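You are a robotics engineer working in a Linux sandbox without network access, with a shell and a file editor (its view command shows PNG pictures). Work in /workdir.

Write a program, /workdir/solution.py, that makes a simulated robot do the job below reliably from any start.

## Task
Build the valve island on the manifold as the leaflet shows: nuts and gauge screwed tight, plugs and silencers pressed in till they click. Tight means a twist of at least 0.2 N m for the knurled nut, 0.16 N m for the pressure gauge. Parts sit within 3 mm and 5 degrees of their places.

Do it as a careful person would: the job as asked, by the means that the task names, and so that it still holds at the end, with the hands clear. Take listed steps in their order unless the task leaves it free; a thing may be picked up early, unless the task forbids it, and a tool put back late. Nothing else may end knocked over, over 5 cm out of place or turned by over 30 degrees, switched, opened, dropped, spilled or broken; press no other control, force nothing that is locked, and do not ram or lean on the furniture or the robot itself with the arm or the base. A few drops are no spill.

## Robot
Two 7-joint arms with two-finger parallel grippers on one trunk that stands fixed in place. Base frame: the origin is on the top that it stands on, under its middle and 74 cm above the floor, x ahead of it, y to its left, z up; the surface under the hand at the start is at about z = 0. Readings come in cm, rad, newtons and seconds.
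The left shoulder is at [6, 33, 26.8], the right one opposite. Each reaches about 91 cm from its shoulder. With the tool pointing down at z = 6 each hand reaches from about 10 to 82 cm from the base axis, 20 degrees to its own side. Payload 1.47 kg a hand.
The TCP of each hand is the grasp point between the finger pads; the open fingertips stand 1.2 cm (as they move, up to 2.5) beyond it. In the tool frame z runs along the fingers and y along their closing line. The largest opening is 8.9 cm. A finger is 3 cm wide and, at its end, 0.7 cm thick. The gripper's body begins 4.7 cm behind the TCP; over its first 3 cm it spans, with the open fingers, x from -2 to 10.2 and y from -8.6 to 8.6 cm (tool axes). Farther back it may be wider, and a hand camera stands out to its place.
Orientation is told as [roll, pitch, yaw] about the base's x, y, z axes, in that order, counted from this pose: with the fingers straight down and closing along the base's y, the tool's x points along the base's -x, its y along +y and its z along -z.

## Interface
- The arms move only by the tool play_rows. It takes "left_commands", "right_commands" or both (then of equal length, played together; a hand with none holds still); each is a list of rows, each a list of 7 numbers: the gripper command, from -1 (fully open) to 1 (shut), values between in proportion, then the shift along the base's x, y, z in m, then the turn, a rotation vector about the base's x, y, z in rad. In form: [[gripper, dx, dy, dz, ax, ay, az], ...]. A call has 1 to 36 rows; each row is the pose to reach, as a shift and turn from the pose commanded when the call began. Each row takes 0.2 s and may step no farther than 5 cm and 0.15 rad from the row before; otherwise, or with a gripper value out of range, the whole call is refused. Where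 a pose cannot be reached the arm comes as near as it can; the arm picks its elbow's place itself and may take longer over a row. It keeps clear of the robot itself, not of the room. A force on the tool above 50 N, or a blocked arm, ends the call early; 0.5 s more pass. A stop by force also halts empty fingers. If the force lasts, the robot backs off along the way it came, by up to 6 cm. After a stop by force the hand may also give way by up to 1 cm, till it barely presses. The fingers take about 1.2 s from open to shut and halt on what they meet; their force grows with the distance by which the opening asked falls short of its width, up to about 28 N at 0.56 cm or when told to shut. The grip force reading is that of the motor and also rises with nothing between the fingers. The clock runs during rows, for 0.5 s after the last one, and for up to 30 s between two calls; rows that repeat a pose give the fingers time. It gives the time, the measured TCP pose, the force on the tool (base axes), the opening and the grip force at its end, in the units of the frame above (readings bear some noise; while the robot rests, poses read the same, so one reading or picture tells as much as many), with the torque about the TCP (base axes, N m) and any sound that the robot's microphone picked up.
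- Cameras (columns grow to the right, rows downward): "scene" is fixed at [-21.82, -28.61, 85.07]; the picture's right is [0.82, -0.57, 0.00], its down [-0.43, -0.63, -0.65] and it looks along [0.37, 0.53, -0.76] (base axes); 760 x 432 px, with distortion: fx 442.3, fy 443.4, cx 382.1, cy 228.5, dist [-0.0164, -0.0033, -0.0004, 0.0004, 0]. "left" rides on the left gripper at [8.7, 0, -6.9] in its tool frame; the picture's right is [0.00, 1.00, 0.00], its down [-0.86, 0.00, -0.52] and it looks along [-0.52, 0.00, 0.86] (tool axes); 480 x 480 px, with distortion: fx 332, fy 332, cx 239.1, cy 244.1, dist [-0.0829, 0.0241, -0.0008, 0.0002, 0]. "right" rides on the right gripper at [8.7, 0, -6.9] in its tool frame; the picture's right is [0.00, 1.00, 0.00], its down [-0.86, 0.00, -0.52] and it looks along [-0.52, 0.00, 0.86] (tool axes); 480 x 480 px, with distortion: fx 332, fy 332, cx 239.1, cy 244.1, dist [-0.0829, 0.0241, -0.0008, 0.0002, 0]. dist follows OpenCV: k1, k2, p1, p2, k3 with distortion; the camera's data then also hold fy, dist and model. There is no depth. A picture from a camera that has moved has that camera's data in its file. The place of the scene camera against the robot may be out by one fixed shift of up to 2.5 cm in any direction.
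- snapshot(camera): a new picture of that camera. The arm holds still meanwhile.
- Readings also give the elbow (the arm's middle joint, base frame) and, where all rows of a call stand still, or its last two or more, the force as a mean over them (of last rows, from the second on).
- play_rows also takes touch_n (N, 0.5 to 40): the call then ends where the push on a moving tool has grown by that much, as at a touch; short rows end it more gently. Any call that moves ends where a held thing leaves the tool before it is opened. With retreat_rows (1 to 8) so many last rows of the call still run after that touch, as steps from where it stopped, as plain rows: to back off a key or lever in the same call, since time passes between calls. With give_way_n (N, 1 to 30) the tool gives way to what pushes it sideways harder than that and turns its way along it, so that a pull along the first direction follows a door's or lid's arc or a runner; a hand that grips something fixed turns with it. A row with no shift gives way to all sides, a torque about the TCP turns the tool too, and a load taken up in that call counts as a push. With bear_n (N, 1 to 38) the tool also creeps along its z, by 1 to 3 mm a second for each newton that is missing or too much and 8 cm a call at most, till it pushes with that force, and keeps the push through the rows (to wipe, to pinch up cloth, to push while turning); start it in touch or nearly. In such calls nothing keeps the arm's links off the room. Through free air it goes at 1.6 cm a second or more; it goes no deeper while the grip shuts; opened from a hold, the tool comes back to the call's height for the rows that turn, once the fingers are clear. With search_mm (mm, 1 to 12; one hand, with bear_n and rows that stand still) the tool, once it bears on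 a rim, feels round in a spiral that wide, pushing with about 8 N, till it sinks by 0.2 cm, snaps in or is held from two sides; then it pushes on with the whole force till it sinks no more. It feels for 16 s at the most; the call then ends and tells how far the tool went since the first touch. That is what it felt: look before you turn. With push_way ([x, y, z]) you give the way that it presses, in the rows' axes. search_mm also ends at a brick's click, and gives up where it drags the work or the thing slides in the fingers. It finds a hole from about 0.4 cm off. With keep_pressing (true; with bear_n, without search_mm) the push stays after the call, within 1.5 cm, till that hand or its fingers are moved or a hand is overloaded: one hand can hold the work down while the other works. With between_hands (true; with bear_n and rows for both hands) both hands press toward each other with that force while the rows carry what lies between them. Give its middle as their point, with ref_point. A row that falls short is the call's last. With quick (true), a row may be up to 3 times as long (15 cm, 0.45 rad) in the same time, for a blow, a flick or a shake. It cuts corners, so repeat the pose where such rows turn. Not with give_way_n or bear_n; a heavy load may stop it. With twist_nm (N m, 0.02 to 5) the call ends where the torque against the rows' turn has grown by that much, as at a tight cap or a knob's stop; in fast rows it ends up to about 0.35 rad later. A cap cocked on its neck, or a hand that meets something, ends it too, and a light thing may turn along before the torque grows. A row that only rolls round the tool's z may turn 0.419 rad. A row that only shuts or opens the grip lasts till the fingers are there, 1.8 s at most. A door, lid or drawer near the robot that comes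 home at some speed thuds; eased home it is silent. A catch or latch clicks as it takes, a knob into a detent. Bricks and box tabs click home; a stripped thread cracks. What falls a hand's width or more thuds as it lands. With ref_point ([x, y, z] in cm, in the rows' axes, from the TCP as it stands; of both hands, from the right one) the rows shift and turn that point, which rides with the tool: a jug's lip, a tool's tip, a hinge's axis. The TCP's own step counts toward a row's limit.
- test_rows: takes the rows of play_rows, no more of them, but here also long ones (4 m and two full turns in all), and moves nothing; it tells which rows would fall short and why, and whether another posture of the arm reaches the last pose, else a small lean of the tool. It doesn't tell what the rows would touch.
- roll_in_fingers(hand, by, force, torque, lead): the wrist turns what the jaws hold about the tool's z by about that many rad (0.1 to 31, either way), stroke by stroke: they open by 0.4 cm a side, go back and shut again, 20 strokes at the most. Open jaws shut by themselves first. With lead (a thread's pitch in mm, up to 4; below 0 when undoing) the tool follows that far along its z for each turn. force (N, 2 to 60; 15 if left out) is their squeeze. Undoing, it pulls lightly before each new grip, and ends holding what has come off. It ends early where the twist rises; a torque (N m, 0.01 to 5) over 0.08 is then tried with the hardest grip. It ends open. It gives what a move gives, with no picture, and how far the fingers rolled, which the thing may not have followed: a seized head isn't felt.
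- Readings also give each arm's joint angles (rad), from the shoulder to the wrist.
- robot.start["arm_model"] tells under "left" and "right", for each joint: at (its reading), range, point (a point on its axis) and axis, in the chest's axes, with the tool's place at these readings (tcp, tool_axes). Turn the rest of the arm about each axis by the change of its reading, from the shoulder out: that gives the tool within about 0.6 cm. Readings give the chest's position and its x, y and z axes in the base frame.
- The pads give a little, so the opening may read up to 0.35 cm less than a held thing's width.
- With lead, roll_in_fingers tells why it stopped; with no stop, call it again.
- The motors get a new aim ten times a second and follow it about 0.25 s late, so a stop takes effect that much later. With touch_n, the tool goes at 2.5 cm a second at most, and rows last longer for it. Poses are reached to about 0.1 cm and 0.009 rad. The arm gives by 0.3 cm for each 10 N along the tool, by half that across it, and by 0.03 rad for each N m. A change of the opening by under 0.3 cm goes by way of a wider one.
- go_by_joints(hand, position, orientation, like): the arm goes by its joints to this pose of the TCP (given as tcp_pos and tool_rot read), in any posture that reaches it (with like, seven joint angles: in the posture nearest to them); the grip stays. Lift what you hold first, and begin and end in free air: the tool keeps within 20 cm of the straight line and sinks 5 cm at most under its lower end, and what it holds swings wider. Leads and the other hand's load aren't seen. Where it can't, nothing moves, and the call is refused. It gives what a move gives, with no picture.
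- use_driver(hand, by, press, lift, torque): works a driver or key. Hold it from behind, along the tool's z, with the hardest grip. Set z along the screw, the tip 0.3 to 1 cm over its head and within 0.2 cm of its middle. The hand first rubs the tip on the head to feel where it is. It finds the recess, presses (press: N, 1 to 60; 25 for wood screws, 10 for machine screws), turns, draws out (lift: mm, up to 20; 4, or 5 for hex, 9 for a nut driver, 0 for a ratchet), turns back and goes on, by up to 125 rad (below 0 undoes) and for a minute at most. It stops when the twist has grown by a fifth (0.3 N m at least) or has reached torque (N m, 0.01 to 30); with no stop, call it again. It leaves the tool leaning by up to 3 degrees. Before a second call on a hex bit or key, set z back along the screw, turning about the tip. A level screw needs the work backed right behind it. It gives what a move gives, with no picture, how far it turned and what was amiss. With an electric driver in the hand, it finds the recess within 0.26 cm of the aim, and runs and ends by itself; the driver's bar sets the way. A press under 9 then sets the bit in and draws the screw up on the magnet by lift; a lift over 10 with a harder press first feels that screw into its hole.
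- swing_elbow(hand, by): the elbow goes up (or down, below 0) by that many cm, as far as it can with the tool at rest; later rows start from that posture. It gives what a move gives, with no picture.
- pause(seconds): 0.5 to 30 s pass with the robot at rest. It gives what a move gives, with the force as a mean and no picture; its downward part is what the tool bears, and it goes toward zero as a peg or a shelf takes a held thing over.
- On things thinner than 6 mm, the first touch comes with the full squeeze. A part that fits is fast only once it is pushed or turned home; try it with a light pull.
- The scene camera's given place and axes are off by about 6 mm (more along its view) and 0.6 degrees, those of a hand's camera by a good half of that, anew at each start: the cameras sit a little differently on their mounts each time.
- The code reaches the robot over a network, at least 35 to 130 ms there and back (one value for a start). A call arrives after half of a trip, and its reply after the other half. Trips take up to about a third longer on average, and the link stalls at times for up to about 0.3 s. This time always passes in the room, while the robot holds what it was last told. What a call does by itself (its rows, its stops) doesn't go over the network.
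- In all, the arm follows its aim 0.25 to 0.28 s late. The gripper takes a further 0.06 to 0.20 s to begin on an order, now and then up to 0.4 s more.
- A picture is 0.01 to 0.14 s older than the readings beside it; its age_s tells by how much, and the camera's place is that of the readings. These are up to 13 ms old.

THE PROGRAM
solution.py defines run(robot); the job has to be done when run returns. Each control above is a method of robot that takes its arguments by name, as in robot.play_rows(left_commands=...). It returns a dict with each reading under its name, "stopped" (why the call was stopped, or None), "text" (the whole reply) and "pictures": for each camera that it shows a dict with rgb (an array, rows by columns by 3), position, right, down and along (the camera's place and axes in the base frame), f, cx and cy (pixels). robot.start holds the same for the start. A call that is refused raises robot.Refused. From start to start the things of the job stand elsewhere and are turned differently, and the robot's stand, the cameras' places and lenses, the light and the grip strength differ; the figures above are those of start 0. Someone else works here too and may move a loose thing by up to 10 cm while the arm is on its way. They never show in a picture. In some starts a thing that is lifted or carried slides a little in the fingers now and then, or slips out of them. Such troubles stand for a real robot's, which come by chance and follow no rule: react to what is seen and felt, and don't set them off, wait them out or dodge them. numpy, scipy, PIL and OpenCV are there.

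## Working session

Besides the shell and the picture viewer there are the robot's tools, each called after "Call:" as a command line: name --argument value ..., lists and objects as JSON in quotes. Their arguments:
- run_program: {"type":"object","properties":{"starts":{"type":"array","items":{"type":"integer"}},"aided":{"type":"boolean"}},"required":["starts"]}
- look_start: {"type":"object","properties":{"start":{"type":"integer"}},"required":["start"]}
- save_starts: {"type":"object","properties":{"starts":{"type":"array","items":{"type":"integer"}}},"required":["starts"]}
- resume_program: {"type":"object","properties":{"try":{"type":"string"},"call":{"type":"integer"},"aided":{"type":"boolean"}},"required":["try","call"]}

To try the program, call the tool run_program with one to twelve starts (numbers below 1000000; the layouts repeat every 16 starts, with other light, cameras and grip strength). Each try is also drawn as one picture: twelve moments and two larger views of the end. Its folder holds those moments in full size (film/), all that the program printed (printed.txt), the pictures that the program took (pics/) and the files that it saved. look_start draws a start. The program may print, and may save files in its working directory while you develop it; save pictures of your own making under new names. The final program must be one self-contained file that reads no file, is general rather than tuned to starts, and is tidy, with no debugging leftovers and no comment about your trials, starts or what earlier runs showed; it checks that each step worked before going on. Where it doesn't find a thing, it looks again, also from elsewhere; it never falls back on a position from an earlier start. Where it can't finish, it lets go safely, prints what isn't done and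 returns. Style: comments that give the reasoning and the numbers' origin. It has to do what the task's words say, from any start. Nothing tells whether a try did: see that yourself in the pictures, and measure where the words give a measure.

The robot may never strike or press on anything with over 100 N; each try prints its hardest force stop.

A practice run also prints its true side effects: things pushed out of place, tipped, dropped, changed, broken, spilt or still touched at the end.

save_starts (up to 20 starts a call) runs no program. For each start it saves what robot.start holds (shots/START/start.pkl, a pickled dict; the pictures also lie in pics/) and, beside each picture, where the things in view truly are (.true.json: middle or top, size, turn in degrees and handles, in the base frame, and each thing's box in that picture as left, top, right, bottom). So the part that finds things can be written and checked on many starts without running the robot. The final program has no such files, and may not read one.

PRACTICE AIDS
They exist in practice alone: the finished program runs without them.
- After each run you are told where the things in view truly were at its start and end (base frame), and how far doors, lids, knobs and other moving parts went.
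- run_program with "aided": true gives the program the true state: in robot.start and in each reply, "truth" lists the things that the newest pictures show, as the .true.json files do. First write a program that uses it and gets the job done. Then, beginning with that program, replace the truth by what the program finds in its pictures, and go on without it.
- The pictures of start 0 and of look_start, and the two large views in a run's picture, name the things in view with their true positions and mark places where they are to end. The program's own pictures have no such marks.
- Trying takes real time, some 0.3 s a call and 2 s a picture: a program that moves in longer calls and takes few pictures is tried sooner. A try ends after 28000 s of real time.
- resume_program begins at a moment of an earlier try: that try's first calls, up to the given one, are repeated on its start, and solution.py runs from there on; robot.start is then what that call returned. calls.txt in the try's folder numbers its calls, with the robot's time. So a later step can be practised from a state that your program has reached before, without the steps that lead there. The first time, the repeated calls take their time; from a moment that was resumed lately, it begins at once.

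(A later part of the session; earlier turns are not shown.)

Call:
run_program --starts '[112,114,115,116,117,120,123,125,126,127]' --aided true

```text
start 112: the program ran to its end; ended at 1432 s after 710 calls; force stops 0; side effects: none; picture: runs/026_start112/film.png
truly, at the start (base frame, cm): blue lift valve middle [34.8, 36.2, 1.8], turned -104.0 degrees; black coil middle [31.1, 46.7, 1.4], turned 67.0 degrees; gold stroke valve middle [33.1, 24.6, 1.8], turned -4.0 degrees; black coil middle [15.7, 49.9, 1.4], turned -26.0 degrees; gold stroke valve middle [13.2, 71.2, 1.8], turned 139.0 degrees; black coil middle [40.6, 49.0, 1.4], turned -51.0 degrees; blue lift valve middle [6.8, 52.1, 1.8], turned -136.0 degrees; black coil middle [28.0, 65.0, 1.4], turned 53.0 degrees; knurled nut middle [26.2, -1.6, 2.8], turned -75.0 degrees; grey plug middle [8.9, 8.0, 1.6], turned -60.0 degrees; knurled nut middle [19.1, -5.4, 2.8], turned -67.0 degrees; grey plug middle [10.8, -18.4, 1.6], turned 100.0 degrees; knurled nut middle [21.7, -10.3, 2.8], turned -104.0 degrees; grey plug middle [29.0, 11.6, 1.6], turned 61.0 degrees; knurled nut middle [28.4, -10.9, 2.8], turned -122.0 degrees; grey plug middle [40.9, -6.0, 1.6], turned 156.0 degrees
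truly, at the end (base frame, cm): blue lift valve middle [20.7, 32.4, 4.6], turned -90.0 degrees; black coil middle [21.2, 15.6, 7.2], turned -90.0 degrees; gold stroke valve middle [20.7, 26.8, 4.6], turned -90.0 degrees; black coil middle [21.2, 26.8, 7.2], turned -90.0 degrees; gold stroke valve middle [20.7, 21.2, 4.6], turned -90.0 degrees; black coil middle [21.2, 32.4, 7.2], turned -90.0 degrees; blue lift valve middle [20.8, 15.6, 4.6], turned -90.0 degrees; black coil middle [21.2, 21.2, 7.2], turned -90.0 degrees; knurled nut middle [23.4, 32.4, 9.4], turned -98.0 degrees; grey plug middle [18.3, 32.4, 9.4], turned -89.0 degrees; knurled nut middle [23.4, 15.6, 9.4], turned -66.0 degrees; grey plug middle [18.3, 15.6, 9.4], turned -90.0 degrees; knurled nut middle [23.4, 21.2, 9.4], turned -103.0 degrees; grey plug middle [18.3, 21.3, 9.4], turned -90.0 degrees; knurled nut middle [23.4, 26.8, 9.4], turned -96.0 degrees; grey plug middle [18.3, 26.8, 9.4], turned -90.0 degrees
The valve island is built.
done 19 1431.5

start 114: the program ran to its end; ended at 1499 s after 769 calls; force stops 0; side effects: none; picture: runs/026_start114/film.png
truly, at the start (base frame, cm): blue lift valve middle [40.9, 2.6, 1.8], turned 91.0 degrees; black coil middle [11.7, -5.4, 1.4], turned -60.0 degrees; black coil middle [41.4, -17.7, 1.4], turned -89.0 degrees; gold stroke valve middle [4.6, 12.5, 1.8], turned -176.0 degrees; black coil middle [18.4, 24.7, 1.4], turned 133.0 degrees; blue lift valve middle [50.6, 8.5, 1.8], turned -2.0 degrees; black coil middle [30.3, 33.4, 1.4], turned -93.0 degrees; knurled nut middle [34.7, -49.4, 2.8], turned -95.0 degrees; grey plug middle [41.9, -48.4, 1.8], turned -21.0 degrees; knurled nut middle [28.3,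 -49.7, 2.8], turned -92.0 degrees; grey plug middle [13.3, -48.6, 1.6], turned 175.0 degrees; knurled nut middle [27.4, -57.4, 2.8], turned -56.0 degrees; grey plug middle [17.7, -68.9, 1.6], turned 85.0 degrees; knurled nut middle [23.2, -49.9, 2.8], turned -93.0 degrees; grey plug middle [40.9, -39.8, 1.6], turned 99.0 degrees; white silencer middle [19.0, -57.5, 2.3], turned -23.0 degrees
truly, at the end (base frame, cm): blue lift valve middle [25.8, -29.4, 4.6], turned -90.0 degrees; black coil middle [26.2, -18.2, 7.2], turned -90.0 degrees; gold stroke valve middle [25.8, -18.2, 4.6], turned -90.0 degrees; black coil middle [26.2, -12.6, 7.2], turned -90.0 degrees; gold stroke valve middle [25.8, -23.8, 4.6], turned -90.0 degrees; black coil middle [26.2, -29.4, 7.2], turned -90.0 degrees; blue lift valve middle [25.8, -12.6, 4.6], turned -90.0 degrees; black coil middle [26.2, -23.8, 7.2], turned -90.0 degrees; knurled nut middle [28.4, -18.2, 9.4], turned -43.0 degrees; grey plug middle [23.3, -29.4, 9.4], turned -90.0 degrees; knurled nut middle [28.4, -23.8, 9.4], turned -65.0 degrees; grey plug middle [23.3, -23.8, 9.4], turned -90.0 degrees; knurled nut middle [28.4, -12.6, 9.4], turned 14.0 degrees; grey plug middle [23.3, -18.3, 9.4], turned -90.0 degrees; knurled nut middle [28.4, -29.4, 9.4], turned -44.0 degrees; grey plug middle [23.3, -12.6, 9.4], turned -90.0 degrees
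The valve island is built.
done 19 1498.9

start 115: the program ran to its end; ended at 1438 s after 731 calls; force stops 0; side effects: none; picture: runs/026_start115/film.png
truly, at the start (base frame, cm): blue lift valve middle [38.4, 54.1, 1.8], turned 23.0 degrees; black coil middle [17.4, 26.1, 1.4], turned -60.0 degrees; gold stroke valve middle [39.5, 37.5, 1.8], turned 25.0 degrees; black coil middle [24.5, 42.2, 1.4], turned 163.0 degrees; black coil middle [36.7, 70.5, 1.4], turned -148.0 degrees; blue lift valve middle [49.0, 42.2, 1.8], turned -77.0 degrees; black coil middle [54.0, 58.6, 1.4], turned -119.0 degrees; knurled nut middle [37.0, -1.1, 2.8], turned -85.0 degrees; grey plug middle [48.5, -2.5, 1.6], turned -150.0 degrees; knurled nut middle [39.7, -9.8, 2.8], turned -73.0 degrees; grey plug middle [43.6, 17.1, 1.6], turned -33.0 degrees; knurled nut middle [31.7, -3.9, 2.8], turned -105.0 degrees; grey plug middle [40.2, 11.0, 1.6], turned -82.0 degrees; knurled nut middle [34.6, -14.1, 2.8], turned -78.0 degrees; grey plug middle [23.0, -3.2, 1.6], turned 163.0 degrees; white silencer middle [22.1, 7.0, 2.3], turned 158.0 degrees
truly, at the end (base frame, cm): blue lift valve middle [30.8, 15.6, 4.6], turned -90.0 degrees; black coil middle [31.2, 15.6, 7.2], turned -90.0 degrees; gold stroke valve middle [30.8, 26.8, 4.6], turned -91.0 degrees; black coil middle [31.2, 21.2, 7.2], turned -91.0 degrees; gold stroke valve middle [30.8, 21.2, 4.6], turned -90.0 degrees; black coil middle [31.2, 26.8, 7.2], turned -90.0 degrees; blue lift valve middle [30.8, 32.4, 4.6], turned -90.0 degrees; black coil middle [31.2, 32.4, 7.2], turned -90.0 degrees; knurled nut middle [33.4, 32.4, 9.4], turned -62.0 degrees; grey plug middle [28.3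, 32.4, 9.4], turned -90.0 degrees; knurled nut middle [33.4, 26.8, 9.4], turned -54.0 degrees; grey plug middle [28.3, 21.2, 9.4], turned -90.0 degrees; knurled nut middle [33.4, 15.6, 9.4], turned -101.0 degrees; grey plug middle [28.3, 26.8, 9.4], turned -90.0 degrees; knurled nut middle [33.4, 21.2, 9.4], turned -59.0 degrees; grey plug middle [28.3, 15.7, 9.4], turned -91.0 degrees
The valve island is built.
done 19 1438.0

start 116: the program ran to its end; ended at 1497 s after 771 calls; force stops 0; side effects: none; picture: runs/026_start116/film.png
truly, at the start (base frame, cm): blue lift valve middle [46.9, 29.2, 1.8], turned -170.0 degrees; black coil middle [36.4, -3.0, 1.4], turned -148.0 degrees; black coil middle [24.8, 5.1, 1.4], turned -84.0 degrees; gold stroke valve middle [14.4, 7.0, 1.8], turned 87.0 degrees; black coil middle [55.0, 10.8, 1.4], turned 140.0 degrees; blue lift valve middle [2.0, 11.9, 1.8], turned 94.0 degrees; black coil middle [32.4, 28.7, 1.4], turned -133.0 degrees; knurled nut middle [24.3, -47.5, 2.8], turned -100.0 degrees; grey plug middle [13.3, -45.4, 1.6], turned 25.0 degrees; knurled nut middle [28.7, -50.2, 2.8], turned -100.0 degrees; grey plug middle [14.3, -50.8, 1.6], turned -117.0 degrees; knurled nut middle [24.3, -60.2, 2.8], turned -70.0 degrees; grey plug middle [42.8, -50.5, 1.6], turned -172.0 degrees; knurled nut middle [23.4, -54.7, 2.8], turned -76.0 degrees; grey plug middle [31.2, -41.5, 1.6], turned 83.0 degrees; white silencer middle [41.4, -23.5, 2.3], turned 116.0 degrees
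truly, at the end (base frame, cm): blue lift valve middle [25.8, -12.6, 4.6], turned -91.0 degrees; black coil middle [26.2, -18.2, 7.2], turned -90.0 degrees; gold stroke valve middle [25.7, -18.2, 4.6], turned -90.0 degrees; black coil middle [26.2, -12.6, 7.2], turned -90.0 degrees; gold stroke valve middle [25.7, -23.8, 4.6], turned -90.0 degrees; black coil middle [26.2, -29.4, 7.2], turned -90.0 degrees; blue lift valve middle [25.8, -29.4, 4.6], turned -90.0 degrees; black coil middle [26.2, -23.8, 7.2], turned -90.0 degrees; knurled nut middle [28.4, -23.8, 9.4], turned -59.0 degrees; grey plug middle [23.3, -29.4, 9.4], turned -90.0 degrees; knurled nut middle [28.4, -29.4, 9.4], turned -78.0 degrees; grey plug middle [23.3, -12.6, 9.4], turned -90.0 degrees; knurled nut middle [28.4, -12.6, 9.4], turned 3.0 degrees; grey plug middle [23.2, -18.2, 9.4], turned -90.0 degrees; knurled nut middle [28.4, -18.2, 9.4], turned -23.0 degrees; grey plug middle [23.2, -23.8, 9.4], turned -91.0 degrees
The valve island is built.
done 19 1497.3

start 117: the program ran to its end; ended at 1334 s after 655 calls; force stops 0; side effects: none; picture: runs/026_start117/film.png
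truly, at the start (base frame, cm): blue lift valve middle [40.2, 52.2, 1.8], turned -54.0 degrees; black coil middle [41.3, 40.9, 1.4], turned -14.0 degrees; gold stroke valve middle [11.4, 54.3, 1.8], turned -127.0 degrees; black coil middle [42.6, 26.0, 1.4], turned 62.0 degrees; gold stroke valve middle [62.6, 46.9, 1.8], turned -180.0 degrees; black coil middle [50.4, 64.1, 1.4], turned -58.0 degrees; blue lift valve middle [28.3, 70.1, 1.8], turned 153.0 degrees; black coil middle [19.3, 42.8, 1.4], turned 176.0 degrees; knurled nut middle [37.7, -2.2, 2.8], turned -91.0 degrees; knurled nut middle [36.6, -6.7, 2.8], turned -94.0 degrees; grey plug middle [28.4, -24.6, 1.6], turned -103.0 degrees; knurled nut middle [31.9, -6.2, 2.8], turned -109.0 degrees; grey plug middle [46.9, -20.4, 1.6], turned -119.0 degrees; knurled nut middle [35.6, -15.8, 2.8], turned -97.0 degrees; grey plug middle [22.5, -16.6, 1.1], turned -112.0 degrees; white silencer middle [33.9, -24.1, 2.3], turned 10.0 degrees
truly, at the end (base frame, cm): blue lift valve middle [30.8, 32.4, 4.6], turned -90.0 degrees; black coil middle [31.2, 32.4, 7.2], turned -90.0 degrees; gold stroke valve middle [30.8, 21.2, 4.6], turned -90.0 degrees; black coil middle [31.2, 26.8, 7.2], turned -90.0 degrees; gold stroke valve middle [30.7, 26.8, 4.6], turned -90.0 degrees; black coil middle [31.2, 21.2, 7.2], turned -89.0 degrees; blue lift valve middle [30.7, 15.6, 4.6], turned -90.0 degrees; black coil middle [31.2, 15.6, 7.2], turned -90.0 degrees; knurled nut middle [33.4, 32.4, 9.4], turned -70.0 degrees; grey plug middle [28.3, 32.4, 9.4], turned -90.0 degrees; knurled nut middle [33.4, 15.6, 9.4], turned -93.0 degrees; grey plug middle [28.3, 21.2, 9.4], turned -90.0 degrees; knurled nut middle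 [33.4, 26.8, 9.4], turned -87.0 degrees; grey plug middle [28.2, 26.8, 9.4], turned -90.0 degrees; knurled nut middle [33.4, 21.2, 9.4], turned -86.0 degrees; grey plug middle [28.2, 15.6, 9.4], turned -90.0 degrees
The valve island is built.
done 19 1333.9

start 120: the program ran to its end; ended at 1493 s after 734 calls; force stops 0; side effects: none; picture: runs/026_start120/film.png
truly, at the start (base frame, cm): blue lift valve middle [43.7, 30.1, 1.8], turned -35.0 degrees; black coil middle [8.1, -8.7, 1.4], turned 76.0 degrees; gold stroke valve middle [38.3, -12.6, 1.8], turned -146.0 degrees; black coil middle [32.3, 12.2, 1.4], turned 85.0 degrees; gold stroke valve middle [35.8, 37.4, 1.8], turned -13.0 degrees; black coil middle [14.7, 7.3, 1.4], turned 31.0 degrees; blue lift valve middle [36.6, 1.9, 1.8], turned -15.0 degrees; black coil middle [11.7, 24.3, 1.4], turned -59.0 degrees; knurled nut middle [31.8, -42.0, 2.8], turned -94.0 degrees; grey plug middle [33.1, -28.2, 1.6], turned -98.0 degrees; knurled nut middle [33.6, -47.5, 2.8], turned -105.0 degrees; grey plug middle [45.8, -58.3, 1.6], turned 99.0 degrees; knurled nut middle [26.1, -47.7, 2.8], turned -102.0 degrees; grey plug middle [15.7, -44.1, 1.6], turned 139.0 degrees; knurled nut middle [26.5, -52.6, 2.8], turned -112.0 degrees; grey plug middle [18.2, -60.7, 1.6], turned -126.0 degrees
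truly, at the end (base frame, cm): blue lift valve middle [25.8, -24.4, 4.6], turned -90.0 degrees; black coil middle [26.2, -18.8, 7.2], turned -90.0 degrees; gold stroke valve middle [25.8, -13.2, 4.6], turned -90.0 degrees; black coil middle [26.2, -13.2, 7.2], turned -90.0 degrees; gold stroke valve middle [25.8, -18.8, 4.6], turned -90.0 degrees; black coil middle [26.2, -24.4, 7.2], turned -90.0 degrees; blue lift valve middle [25.8, -7.6, 4.6], turned -90.0 degrees; black coil middle [26.2, -7.6, 7.2], turned -89.0 degrees; knurled nut middle [28.4, -7.6, 9.4], turned -40.0 degrees; grey plug middle [23.3, -7.7, 9.4], turned -90.0 degrees; knurled nut middle [28.4, -13.2, 9.4], turned -61.0 degrees; grey plug middle [23.3, -13.2, 9.4], turned -90.0 degrees; knurled nut middle [28.4, -24.4, 9.4], turned -82.0 degrees; grey plug middle [23.2, -24.4, 9.4], turned -91.0 degrees; knurled nut middle [28.4, -18.8, 9.4], turned -64.0 degrees; grey plug middle [23.2, -18.8, 9.4], turned -91.0 degrees
The valve island is built.
done 19 1493.1

start 123: the program ran to its end; ended at 1549 s after 752 calls; force stops 0; side effects: none; picture: runs/026_start123/film.png
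truly, at the start (base frame, cm): blue lift valve middle [36.3, 17.7, 1.8], turned -169.0 degrees; black coil middle [27.5, 11.5, 1.4], turned 68.0 degrees; gold stroke valve middle [38.7, -5.1, 1.8], turned -127.0 degrees; black coil middle [40.2, -15.6, 1.4], turned 79.0 degrees; gold stroke valve middle [13.9, 23.1, 1.8], turned -139.0 degrees; black coil middle [49.9, 21.7, 1.4], turned 64.0 degrees; blue lift valve middle [34.4, 30.1, 1.8], turned -124.0 degrees; black coil middle [15.8, 13.3, 1.4], turned 30.0 degrees; knurled nut middle [35.7, -44.4, 2.8], turned -94.0 degrees; grey plug middle [14.0, -17.6, 1.6], turned -12.0 degrees; knurled nut middle [29.0, -46.8, 2.8], turned -69.0 degrees; grey plug middle [43.0, -50.1, 1.6], turned 84.0 degrees; knurled nut middle [32.4, -52.5, 2.8], turned -81.0 degrees; grey plug middle [45.9, -57.2, 1.6], turned 121.0 degrees; knurled nut middle [24.3, -57.1, 2.8], turned -105.0 degrees; grey plug middle [16.9, -49.7, 1.6], turned -21.0 degrees
truly, at the end (base frame, cm): blue lift valve middle [25.7, -7.6, 4.6], turned -89.0 degrees; black coil middle [26.2, -18.8, 7.2], turned -91.0 degrees; gold stroke valve middle [25.8, -13.2, 4.6], turned -90.0 degrees; black coil middle [26.2, -13.2, 7.2], turned -90.0 degrees; gold stroke valve middle [25.8, -18.8, 4.6], turned -90.0 degrees; black coil middle [26.2, -24.4, 7.2], turned -90.0 degrees; blue lift valve middle [25.7, -24.4, 4.6], turned -91.0 degrees; black coil middle [26.2, -7.6, 7.2], turned -90.0 degrees; knurled nut middle [28.4, -24.4, 9.4], turned -66.0 degrees; grey plug middle [23.3, -18.7, 9.4], turned -90.0 degrees; knurled nut middle [28.4, -18.8, 9.4], turned -22.0 degrees; grey plug middle [23.3, -7.6, 9.4], turned -90.0 degrees; knurled nut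 middle [28.4, -13.2, 9.4], turned -33.0 degrees; grey plug middle [23.3, -13.2, 9.4], turned -90.0 degrees; knurled nut middle [28.4, -7.6, 9.4], turned -45.0 degrees; grey plug middle [23.2, -24.4, 9.4], turned -90.0 degrees
The valve island is built.
done 19 1548.6

start 125: the program ran to its end; ended at 1303 s after 657 calls; force stops 0; side effects: none; picture: runs/026_start125/film.png
truly, at the start (base frame, cm): blue lift valve middle [56.7, 72.1, 1.8], turned 139.0 degrees; black coil middle [47.1, 23.3, 1.4], turned -161.0 degrees; gold stroke valve middle [45.1, 45.6, 1.8], turned -1.0 degrees; gold stroke valve middle [34.4, 54.0, 1.8], turned 169.0 degrees; black coil middle [19.8, 47.1, 1.4], turned -81.0 degrees; blue lift valve middle [16.5, 68.3, 1.8], turned -34.0 degrees; black coil middle [42.3, 67.1, 1.4], turned 46.0 degrees; knurled nut middle [37.3, -2.1, 2.8], turned -81.0 degrees; grey plug middle [46.8, -3.7, 1.6], turned -112.0 degrees; knurled nut middle [28.2, -5.0, 2.8], turned -92.0 degrees; grey plug middle [24.8, -23.0, 1.6], turned -60.0 degrees; knurled nut middle [38.4, -10.5, 2.8], turned -100.0 degrees; grey plug middle [22.3, -12.9, 1.6], turned -67.0 degrees; knurled nut middle [31.2, -10.4, 2.8], turned -55.0 degrees; grey plug middle [18.1, -0.7, 1.6], turned -93.0 degrees; white silencer middle [20.4, 5.5, 2.3], turned 60.0 degrees
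truly, at the end (base frame, cm): blue lift valve middle [30.8, 15.6, 4.6], turned -90.0 degrees; black coil middle [31.2, 32.4, 7.2], turned -90.0 degrees; gold stroke valve middle [30.8, 26.8, 4.6], turned -90.0 degrees; black coil middle [31.2, 15.6, 7.2], turned -90.0 degrees; gold stroke valve middle [30.8, 21.2, 4.6], turned -90.0 degrees; black coil middle [31.2, 26.8, 7.2], turned -90.0 degrees; blue lift valve middle [30.8, 32.4, 4.6], turned -90.0 degrees; black coil middle [31.2, 21.2, 7.2], turned -90.0 degrees; knurled nut middle [33.4, 32.4, 9.4], turned -53.0 degrees; grey plug middle [28.2, 32.4, 9.4], turned -90.0 degrees; knurled nut middle [33.4, 15.6, 9.4], turned -91.0 degrees; grey plug middle [28.3, 15.6, 9.4], turned -89.0 degrees; knurled nut middle [33.4, 26.8, 9.4], turned -76.0 degrees; grey plug middle [28.3, 26.8, 9.4], turned -90.0 degrees; knurled nut middle [33.4, 21.2, 9.4], turned -32.0 degrees; grey plug middle [28.2, 21.2, 9.4], turned -90.0 degrees
The valve island is built.
done 19 1303.3

start 126: the program ran to its end; ended at 1690 s after 873 calls; force stops 0; side effects: none; picture: runs/026_start126/film.png
truly, at the start (base frame, cm): blue lift valve middle [20.3, 29.5, 1.8], turned 89.0 degrees; black coil middle [46.3, 34.4, 1.4], turned -31.0 degrees; gold stroke valve middle [18.0, 66.6, 1.8], turned 178.0 degrees; black coil middle [47.1, 58.0, 1.4], turned -86.0 degrees; gold stroke valve middle [31.4, 63.2, 1.8], turned -98.0 degrees; blue lift valve middle [31.8, 52.6, 1.8], turned 107.0 degrees; black coil middle [43.7, 72.4, 1.4], turned -103.0 degrees; knurled nut middle [28.0, -6.2, 2.8], turned -85.0 degrees; grey plug middle [21.1, 23.7, 1.6], turned 146.0 degrees; knurled nut middle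 [39.3, -8.7, 2.8], turned -97.0 degrees; grey plug middle [21.8, 9.6, 1.6], turned -140.0 degrees; knurled nut middle [38.8, -13.4, 2.8], turned -83.0 degrees; grey plug middle [45.2, 4.8, 1.1], turned 109.0 degrees; knurled nut middle [32.5, -12.1, 2.8], turned -111.0 degrees; grey plug middle [48.9, -5.7, 1.6], turned 27.0 degrees; white silencer middle [54.0, -5.6, 2.3], turned -49.0 degrees
truly, at the end (base frame, cm): blue lift valve middle [30.7, 15.6, 4.6], turned -90.0 degrees; black coil middle [31.2, 32.4, 7.2], turned -90.0 degrees; gold stroke valve middle [30.7, 21.2, 4.6], turned -90.0 degrees; black coil middle [31.2, 26.8, 7.2], turned -91.0 degrees; gold stroke valve middle [30.8, 26.8, 4.6], turned -90.0 degrees; black coil middle [31.2, 15.6, 7.2], turned -89.0 degrees; blue lift valve middle [30.7, 32.4, 4.6], turned -90.0 degrees; black coil middle [31.2, 21.3, 7.2], turned -91.0 degrees; knurled nut middle [33.4, 21.2, 9.4], turned -64.0 degrees; grey plug middle [28.2, 26.9, 9.4], turned -90.0 degrees; knurled nut middle [33.4, 32.4, 9.4], turned -75.0 degrees; grey plug middle [28.2, 21.3, 9.4], turned -90.0 degrees; knurled nut middle [33.4, 15.6, 9.4], turned -88.0 degrees; grey plug middle [28.3, 15.6, 9.4], turned -91.0 degrees; knurled nut middle [33.4, 26.8, 9.4], turned -91.0 degrees; grey plug middle [28.2, 32.4, 9.4], turned -90.0 degrees
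The valve island is built.
done 19 1690.2

start 127: the program ran to its end; ended at 1619 s after 777 calls; force stops 0; side effects: none; picture: runs/026_start127/film.png
truly, at the start (base frame, cm): blue lift valve middle [13.7, -8.6, 1.8], turned -129.0 degrees; black coil middle [47.9, 5.5, 1.4], turned 40.0 degrees; gold stroke valve middle [20.3, 16.0, 1.8], turned -97.0 degrees; black coil middle [52.5, 17.2, 1.4], turned 8.0 degrees; gold stroke valve middle [43.9, 31.1, 1.8], turned 163.0 degrees; black coil middle [36.4, 17.8, 1.4], turned -161.0 degrees; blue lift valve middle [4.0, 10.3, 1.8], turned -64.0 degrees; black coil middle [16.4, 3.2, 1.4], turned 35.0 degrees; knurled nut middle [24.4, -50.4, 2.8], turned -85.0 degrees; knurled nut middle [33.7, -49.0, 2.8], turned -111.0 degrees; grey plug middle [33.7, -29.3, 1.6], turned -162.0 degrees; knurled nut middle [34.7, -57.4, 2.8], turned -81.0 degrees; grey plug middle [40.4, -32.2, 1.6], turned 55.0 degrees; knurled nut middle [24.3, -55.9, 2.8], turned -80.0 degrees; grey plug middle [45.6, -58.6, 1.6], turned -83.0 degrees; white silencer middle [5.7, -56.4, 2.3], turned 60.0 degrees
truly, at the end (base frame, cm): blue lift valve middle [25.8, -12.6, 4.6], turned -90.0 degrees; black coil middle [26.2, -29.4, 7.2], turned -89.0 degrees; gold stroke valve middle [25.8, -18.2, 4.6], turned -90.0 degrees; black coil middle [26.2, -12.6, 7.2], turned -90.0 degrees; gold stroke valve middle [25.8, -23.8, 4.6], turned -90.0 degrees; black coil middle [26.2, -23.8, 7.2], turned -90.0 degrees; blue lift valve middle [25.8, -29.4, 4.6], turned -90.0 degrees; black coil middle [26.2, -18.2, 7.2], turned -90.0 degrees; knurled nut middle [28.4, -29.4, 9.4], turned -42.0 degrees; grey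 plug middle [23.2, -12.6, 9.4], turned -90.0 degrees; knurled nut middle [28.4, -12.6, 9.4], turned -64.0 degrees; grey plug middle [23.3, -29.4, 9.4], turned -90.0 degrees; knurled nut middle [28.4, -18.2, 9.4], turned -33.0 degrees; grey plug middle [23.3, -23.8, 9.4], turned -90.0 degrees; knurled nut middle [28.4, -23.8, 9.4], turned -35.0 degrees; grey plug middle [23.2, -18.2, 9.4], turned -90.0 degrees
The valve island is built.
done 19 1619.3
```

```bash
cd /workdir; for d in runs/026_*; do echo "== $d"; grep -hE "TROUBLE|refused|detour|shove|SURVEY|SLIP|hunch|RESTAGE" $d/log.txt | cut -c1-130 | awk '{k=$2 $3 $4; if (k!=p) print; p=k}' | head -14; done
```

```text
== runs/026_start112
  83.2 SURVEY [2, 2, 4, 1, 4, 2, 4]
 250.4    refused left True [-0.13 -0.5  -0.3   2.83  1.93 -0.28  1.69] [ 0.17 -0.55 -0.23  2.79  1.32  0.22  1.34] t["refused"])
 954.3    plan plug [29.04 11.64  1.59] tilt 0 sharp 14 RESTAGE left cost 10.8 w2.2 0.7 at [28.94 11.7   3.1 ] lean 0 open 3.4 q [
1050.1 TROUBLE the plug is not between the fingers as it should be
1154.8    refused right True [ 0.76 -0.36  0.37  2.55 -2.1  -0.3   0.78] [ 0.94 -0.21  0.25  2.29 -1.41  0.22  0.97] t["refused"])
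== runs/026_start114
  64.0 SURVEY [2, 2, 4, 1, 4, 2, 4]
 430.0    refused left True [ 1.16 -0.2  -0.37  2.37  2.17 -0.3   1.51] [ 1.25  0.08 -0.28  1.99  1.39  0.21  1.5 ] t["refused"])
 439.1    SLIP merit 0.72 [-0.26 -0.   -0.41] [-0.    0.12 -0.  ] TRUTH off [-0.03 -0.02 -0.05] dyaw 0.2 tilt 6.7/7
1111.8    plan plug [ 41.84 -48.42   1.73] tilt 90 sharp 18 RESTAGE right cost 16.6 w2.2 4.0 at [ 42.65 -46.41   2.98] lean 45 ope
== runs/026_start115
  82.2 SURVEY [2, 2, 4, 1, 4, 2, 4]
 404.0 TROUBLE the coil has slipped out of the fingers
 406.1    plan coil [20.34 27.45  1.38] tilt 180 sharp 12 RESTAGE right cost 31.9 w2.8 1.0 at [21.15 27.93  3.07] lean 0 open 4.0 
 439.2    SLIP merit 0.77 [-0.04  0.   -0.14] [ 0.    0.05 -0.  ] TRUTH off [ 0.03 -0.03  0.02] dyaw -0.2 tilt 2.9/3
 457.7    plan coil [20.34 27.45  1.38] tilt 180 sharp 12 RESTAGE right cost 32.3 w2.8 1.4 at [21.15 27.93  3.07] lean 0 open 4.0 
== runs/026_start116
  60.0 SURVEY [2, 2, 4, 0, 4, 2, 4]
 980.8    SLIP merit 0.50 [-0.1   0.   -0.36] [-0. -0.  0.] TRUTH off [-0.13  0.   -0.09] dyaw -0.1 tilt 0.4/1
1070.3    refused right False [ 0.12 -0.81 -0.26  2.9   1.36  0.2  -1.75] [-0.28 -0.57 -0.5   2.84  2.79 -0.84 -2.49] t["refused"]
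1090.2    refused right True [ 0.95 -0.56 -0.48  2.52  2.87 -1.15  0.64] [ 0.91 -0.48 -0.5   2.62  2.87 -0.97  0.61] t["refused"])
1092.3 TROUBLE the right arm is refused its way
1094.0    refused right True [ 1.05 -0.62 -0.48  2.37  2.86 -1.34  0.71] [ 0.91 -0.48 -0.5   2.62  2.87 -0.97  0.61] t["refused"])
1097.8 TROUBLE the right arm is refused its way
1097.8    plan plug [ 13.29 -45.35   1.59] tilt 0 sharp 18 RESTAGE right cost 9.6 w2.2 0.6 at [27.47 12.    3.77] lean 0 open 3.0 
1100.6    refused right True [ 1.57 -0.67 -0.67  2.54  1.81 -0.76  1.28] [ 1.4  -0.36 -0.44  2.39  1.21 -0.22  1.22] t["refused"])
1238.4 TROUBLE no loose gauge is to be seen
== runs/026_start117
  75.2 SURVEY [2, 2, 4, 1, 4, 2, 4]
  75.2    plan plug [17.85 30.17  1.59] tilt 0 sharp 17 RESTAGE right cost 12.2 w2.2 1.3 at [18.08 29.98  3.46] lean 30 open 3.4 q
 109.9    plan plug [17.7  30.28  1.59] tilt 0 sharp 15 RESTAGE right cost 11.9 w2.2 1.1 at [17.93 30.09  3.46] lean 30 open 3.4 q
== runs/026_start120
  62.0 SURVEY [2, 2, 4, 1, 4, 2, 4]
  94.4    shove coil [11.83 24.18  1.38] right cost 6.0 w0.0 1.5 at [17.69 26.27  3.28] lean 30 open 0.0 q [1.28 0.39 0.   2.02 0.
 118.2    plan coil [ 5.47 21.05  1.38] tilt 0 sharp 12 RESTAGE left cost 15.0 w2.8 2.5 at [ 2.62 19.77  3.54] lean 30 open 4.0 q 
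 250.0 TROUBLE the fingers shut to 0.0 cm on the gold valve
== runs/026_start123
  68.1 SURVEY [2, 2, 4, 1, 4, 2, 4]
 544.0 TROUBLE the coil of station 4 finds no way in
 544.0    plan coil [50.04 21.67  1.38] tilt 0 sharp 14 RESTAGE left cost 9.5 w2.8 0.5 at [36.98 14.    3.05] lean 0 open 3.6 q [ 
1264.8    refused right False [ 0.33 -0.49 -0.22  2.75  1.36  0.21  1.29] [ 0.23 -0.41 -0.5   2.79  2.53 -0.86  2.17] t["refused"]
1283.2    refused right True [ 0.2  -0.48 -0.33  2.79  1.93 -0.3   1.68] [ 0.26 -0.55 -0.23  2.77  1.31  0.23  1.22] t["refused"])
== runs/026_start125
  81.6 SURVEY [3, 2, 4, 1, 4, 2, 4]
== runs/026_start126
  77.0 SURVEY [2, 2, 4, 1, 4, 2, 4]
 135.4 TROUBLE the blue valve is not between the fingers as it should be
 525.4 TROUBLE the coil has slipped out of the fingers
 528.9 TROUBLE the right arm can't get there
 559.8    plan coil [ 4.11 43.53  1.38] tilt 180 sharp 15 RESTAGE left cost 20.6 w2.8 2.5 at [ 4.18 43.43  3.13] lean 45 open 4.0 
 607.0    detour left 4 [-2.08  0.52  0.    2.02  0.88  1.4  -2.62] [-0.15  1.2  -1.    3.09  0.03 -1.46  1.18]
 628.1    detour left 3 [-0.17  1.14 -0.97  3.09  0.07 -1.44  1.13] [ 0.83 -0.87  0.    3.02 -0.59  0.72 -1.92]
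 640.5    SLIP merit 0.72 [ 0.12  0.   -0.18] [-0.   -0.05 -0.  ] TRUTH off [-0.02  0.05 -0.03] dyaw -0.0 tilt 3.0/3
1206.6    SLIP merit 0.50 [ 0.01 -0.   -0.23] [0. 0. 0.] TRUTH off [-0.03  0.02 -0.01] dyaw -0.0 tilt 0.1/1
1240.2    SLIP merit 0.60 [-0.   -0.21 -0.09] [-0.02  0.    0.  ] TRUTH off [ 0.01 -0.17 -0.13] dyaw -0.1 tilt 1.3/0
1241.4    SLIP merit 0.71 [ 0.    0.25 -0.02] [ 0.1 -0.  -0. ] TRUTH off [-0.04 -0.07 -0.17] dyaw 0.8 tilt 5.7/1
1280.5 TROUBLE the top of the plug of station 2 was 0.2 cm off its height
1280.5    plan plug [28.27 26.81  9.4 ] tilt 0 sharp 17 RESTAGE right cost 9.3 w2.2 0.3 at [ 56.37 -20.37   3.85] lean 0 open 3.0 
1370.2    plan plug [45.22  4.89  1.1 ] tilt 90 sharp 11 RESTAGE left cost 17.7 w3.5 0.5 at [45.64  4.89  2.94] lean 0 open 4.7 q 
== runs/026_start127
  66.3 SURVEY [2, 2, 4, 1, 4, 2, 4]
  66.3    plan plug [ 18.9  -34.38   1.59] tilt 0 sharp 17 RESTAGE right cost 17.2 w3.5 2.3 at [ 18.64 -34.26   4.52] lean 30 open
 125.5 TROUBLE the plug is not between the fingers as it should be
 125.5    plan plug [ 18.86 -34.4    1.59] tilt 0 sharp 11 RESTAGE right cost 17.3 w3.5 2.7 at [ 18.61 -34.27   4.38] lean 30 open
 154.2 TROUBLE the plug is not between the fingers as it should be
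 154.2    plan plug [ 18.81 -34.4    1.59] tilt 0 sharp 11 RESTAGE right cost 16.7 w3.5 2.1 at [ 18.56 -34.29   4.38] lean 30 open
 327.5 TROUBLE the fingers shut to 0.0 cm on the gold valve
1149.6    SLIP merit 0.59 [-0.16  0.   -0.19] [-0. -0. -0.] TRUTH off [-0.08 -0.05 -0.21] dyaw -0.2 tilt 0.2/0
1364.7    plan gauge [ 41.28 -41.84   2.1 ] tilt 90 sharp 15 RESTAGE right cost 13.7 w4.2 0.3 at [ 41.98 -41.18   4.17] lean 0 ope
```

View /workdir/runs/026_start126/film.png

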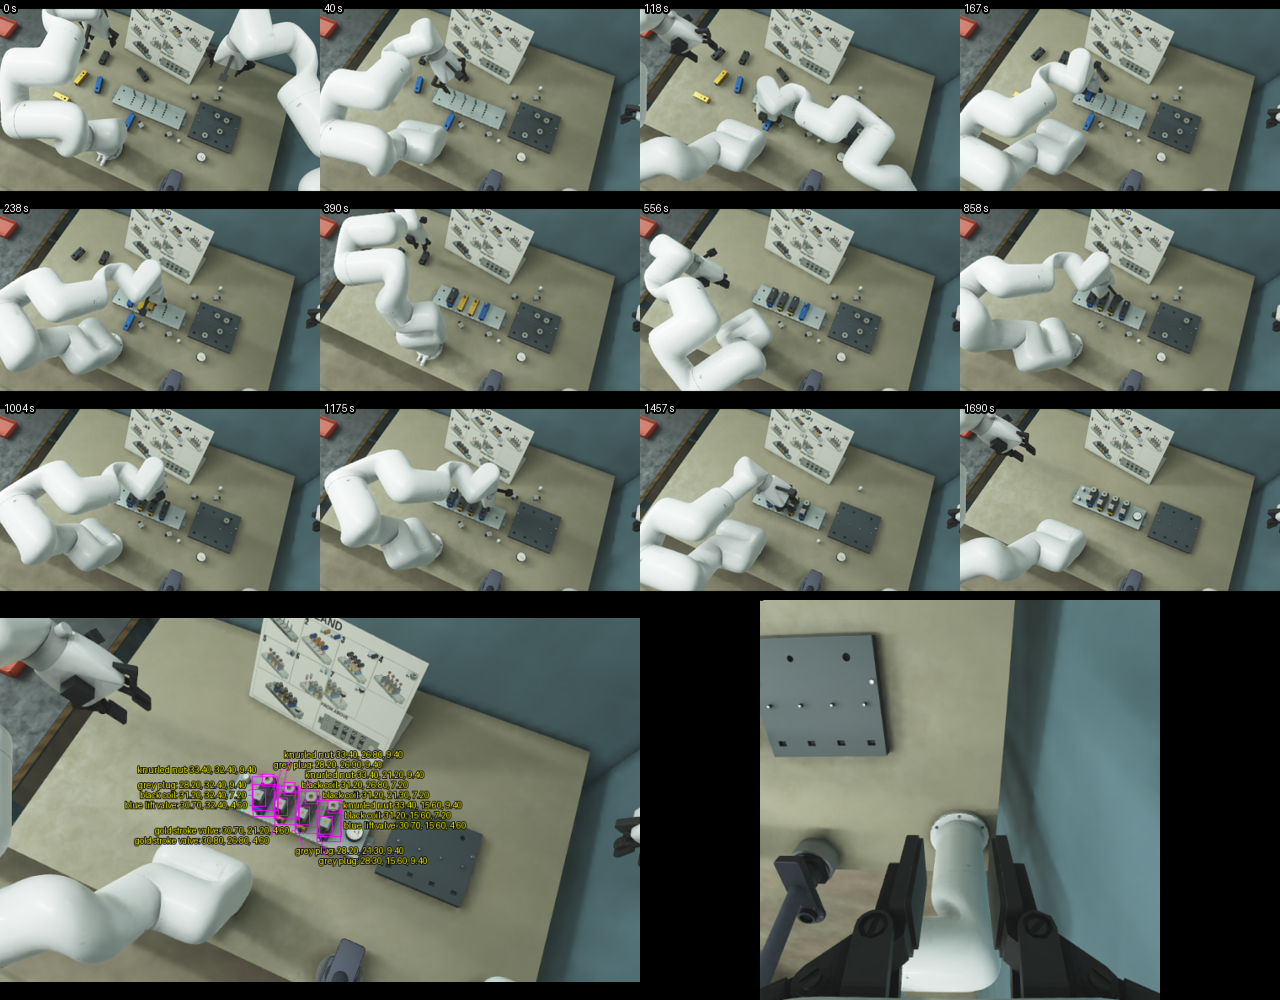

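```bash
cd /workdir; echo 116; grep -nE "gauge|hunch" runs/026_start116/log.txt | cut -c1-200 | head -12; echo 125; grep -E "new blue|gone" runs/026_start125/log.txt | cut -c1-170; echo 123; awk '$1>515 && $1<545' runs/026_start123/log.txt | cut -c1-230 | grep -v picture | head -40
```

```text
116
920:1217.2 SEAT gauge
934:1238.4 TROUBLE no loose gauge is to be seen
952:1268.3 TROUBLE no loose gauge is to be seen
967:1295.0 TROUBLE no loose gauge is to be seen
979:1316.7    new gauge [  6.36 -63.88   1.94] .  ] yaw -2.6 tilt 0.0 [2.82 1.   0.88] 6.62
980:1316.7    plan gauge [  6.36 -63.88   1.94] tilt 0 sharp 7 direct right cost 3.4 w4.2 1.0 at [  6.64 -64.01   4.31] lean 15 open 5.4 q [-1.37 -0.23  0.    2.59 -0.26  0.95 -0.77] | 2.4 at [ 26.23 
985:1322.8    plan gauge [  6.38 -63.89   1.94] tilt 0 sharp 18 direct right cost 3.2 w4.2 0.7 at [  6.66 -64.03   4.31] lean 15 open 5.4 q [-1.38 -0.22  0.    2.59 -0.25  0.96 -0.74] | 2.5 at [ 26.23
993:1333.9    gripped gauge support 0.81 [-0.07  0.01 -0.02] [-0.   -0.01  0.01] 
996:1336.2    plan gauge [  6.38 -63.89   1.94] tilt 0 sharp 18 direct right cost 2.4 w4.2 2.4 at [ 26.24 -36.25   6.04] lean 15 open 5.0 q [-0.3  -0.56  0.    2.86  0.14  1.08  0.4 ]
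999:1338.3    hold gauge support 0.71 
1067:1491.4    SEATED gauge support 0.76 [ 0.   -0.02 -0.05] [ 0.01 -0.    0.  ] 
125
  81.6    new blue valve [16.57 68.19  1.7 ] .  ] yaw 56.5 tilt 0.0 [3.17 1.   0.99] 6.59
  81.6    new blue valve [56.67 72.03  1.7 ]  ] yaw -131.5 tilt 0.0 [3.22 1.   0.93] 6.59
  81.6    new blue valve [ -5.53 -20.19   1.68] ] yaw -90.7 tilt 156.7 [2.74 0.55 0.46] 0.63
123
 515.3      l rows1 {'touch_n': 6} [27.76, -24.24, 13.19] err [ 0.21  0.15 -0.23] F [-0.6, 0.8, -1.1] Tz -0.04 op 2.82 27.70 q3,7 0.04 1.23  
 516.3      l rows2  [27.52, -24.28, 13.29] err [ 0.13  0.22 -0.3 ] F [-1.0, 0.3, -1.6] Tz 0.00 op 2.82 28.30 q3,7 0.04 1.22  
 517.4      l rows2  [27.47, -24.4, 13.34] err [ 0.06  0.18 -0.35] F [0.4, 0.8, -1.5] Tz 0.00 op 2.82 27.60 q3,7 0.04 1.23  
 518.4      l rows2  [27.61, -24.42, 13.51] err [ 0.14  0.15 -0.24] F [-0.1, -0.2, -1.8] Tz 0.01 op 2.82 27.90 q3,7 0.04 1.22  
 520.7      l rows16 {'touch_n': 4} [27.71, -24.4, 12.96] err [0.24 0.17 0.  ] F [-0.7, 0.3, 1.0] Tz -0.02 op 2.82 27.90 q3,7 0.04 1.22 stopped in row 8 (left hand): the force on the tool changed by as much as was asked; the comma
 520.7       height 4.11 
 537.9      l rows2 {'bear_n': 8, 'search_mm': 4, 'push_way': [0, 0, -1]} [27.58, -24.35, 12.95] err [ 0.11  0.22 -0.01] F [-3.0, 2.8, 8.5] Tz -0.01 op 2.82 28.40 q3,7 0.05 1.22  ['the left tool went since the first touch: [-0.08,
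 537.9       height 4.10 
 539.8      l rows6 {'give_way_n': 2} [27.61, -24.38, 12.95] err [ 0.14  0.19 -0.01] F [-1.8, 2.6, 9.1] Tz 0.00 op 2.82 28.10 q3,7 0.05 1.23  
 541.4      l rows1  [27.78, -24.28, 13.32] err [ 0.17  0.1  -0.1 ] F [-0.8, -0.3, -1.5] Tz -0.01 op 2.82 28.50 q3,7 0.05 1.23  
 543.0      l rows1  [27.82, -24.21, 13.38] err [ 0.21  0.17 -0.27] F [0.0, -0.7, -1.1] Tz -0.01 op 2.82 28.20 q3,7 0.05 1.23  
 544.0      l rows2  [27.24, -24.28, 17.21] err [ 0.09  0.11 -0.44] F [-0.3, 0.0, -2.4] Tz -0.01 op 2.82 27.90 q3,7 0.06 1.24  
 544.0 TROUBLE the coil of station 4 finds no way in
 544.0    plan coil [50.04 21.67  1.38] tilt 0 sharp 14 RESTAGE left cost 9.5 w2.8 0.5 at [36.98 14.    3.05] lean 0 open 3.6 q [ 0.55 -0.17  0.    2.59 -0.    0.72  0.55]
```

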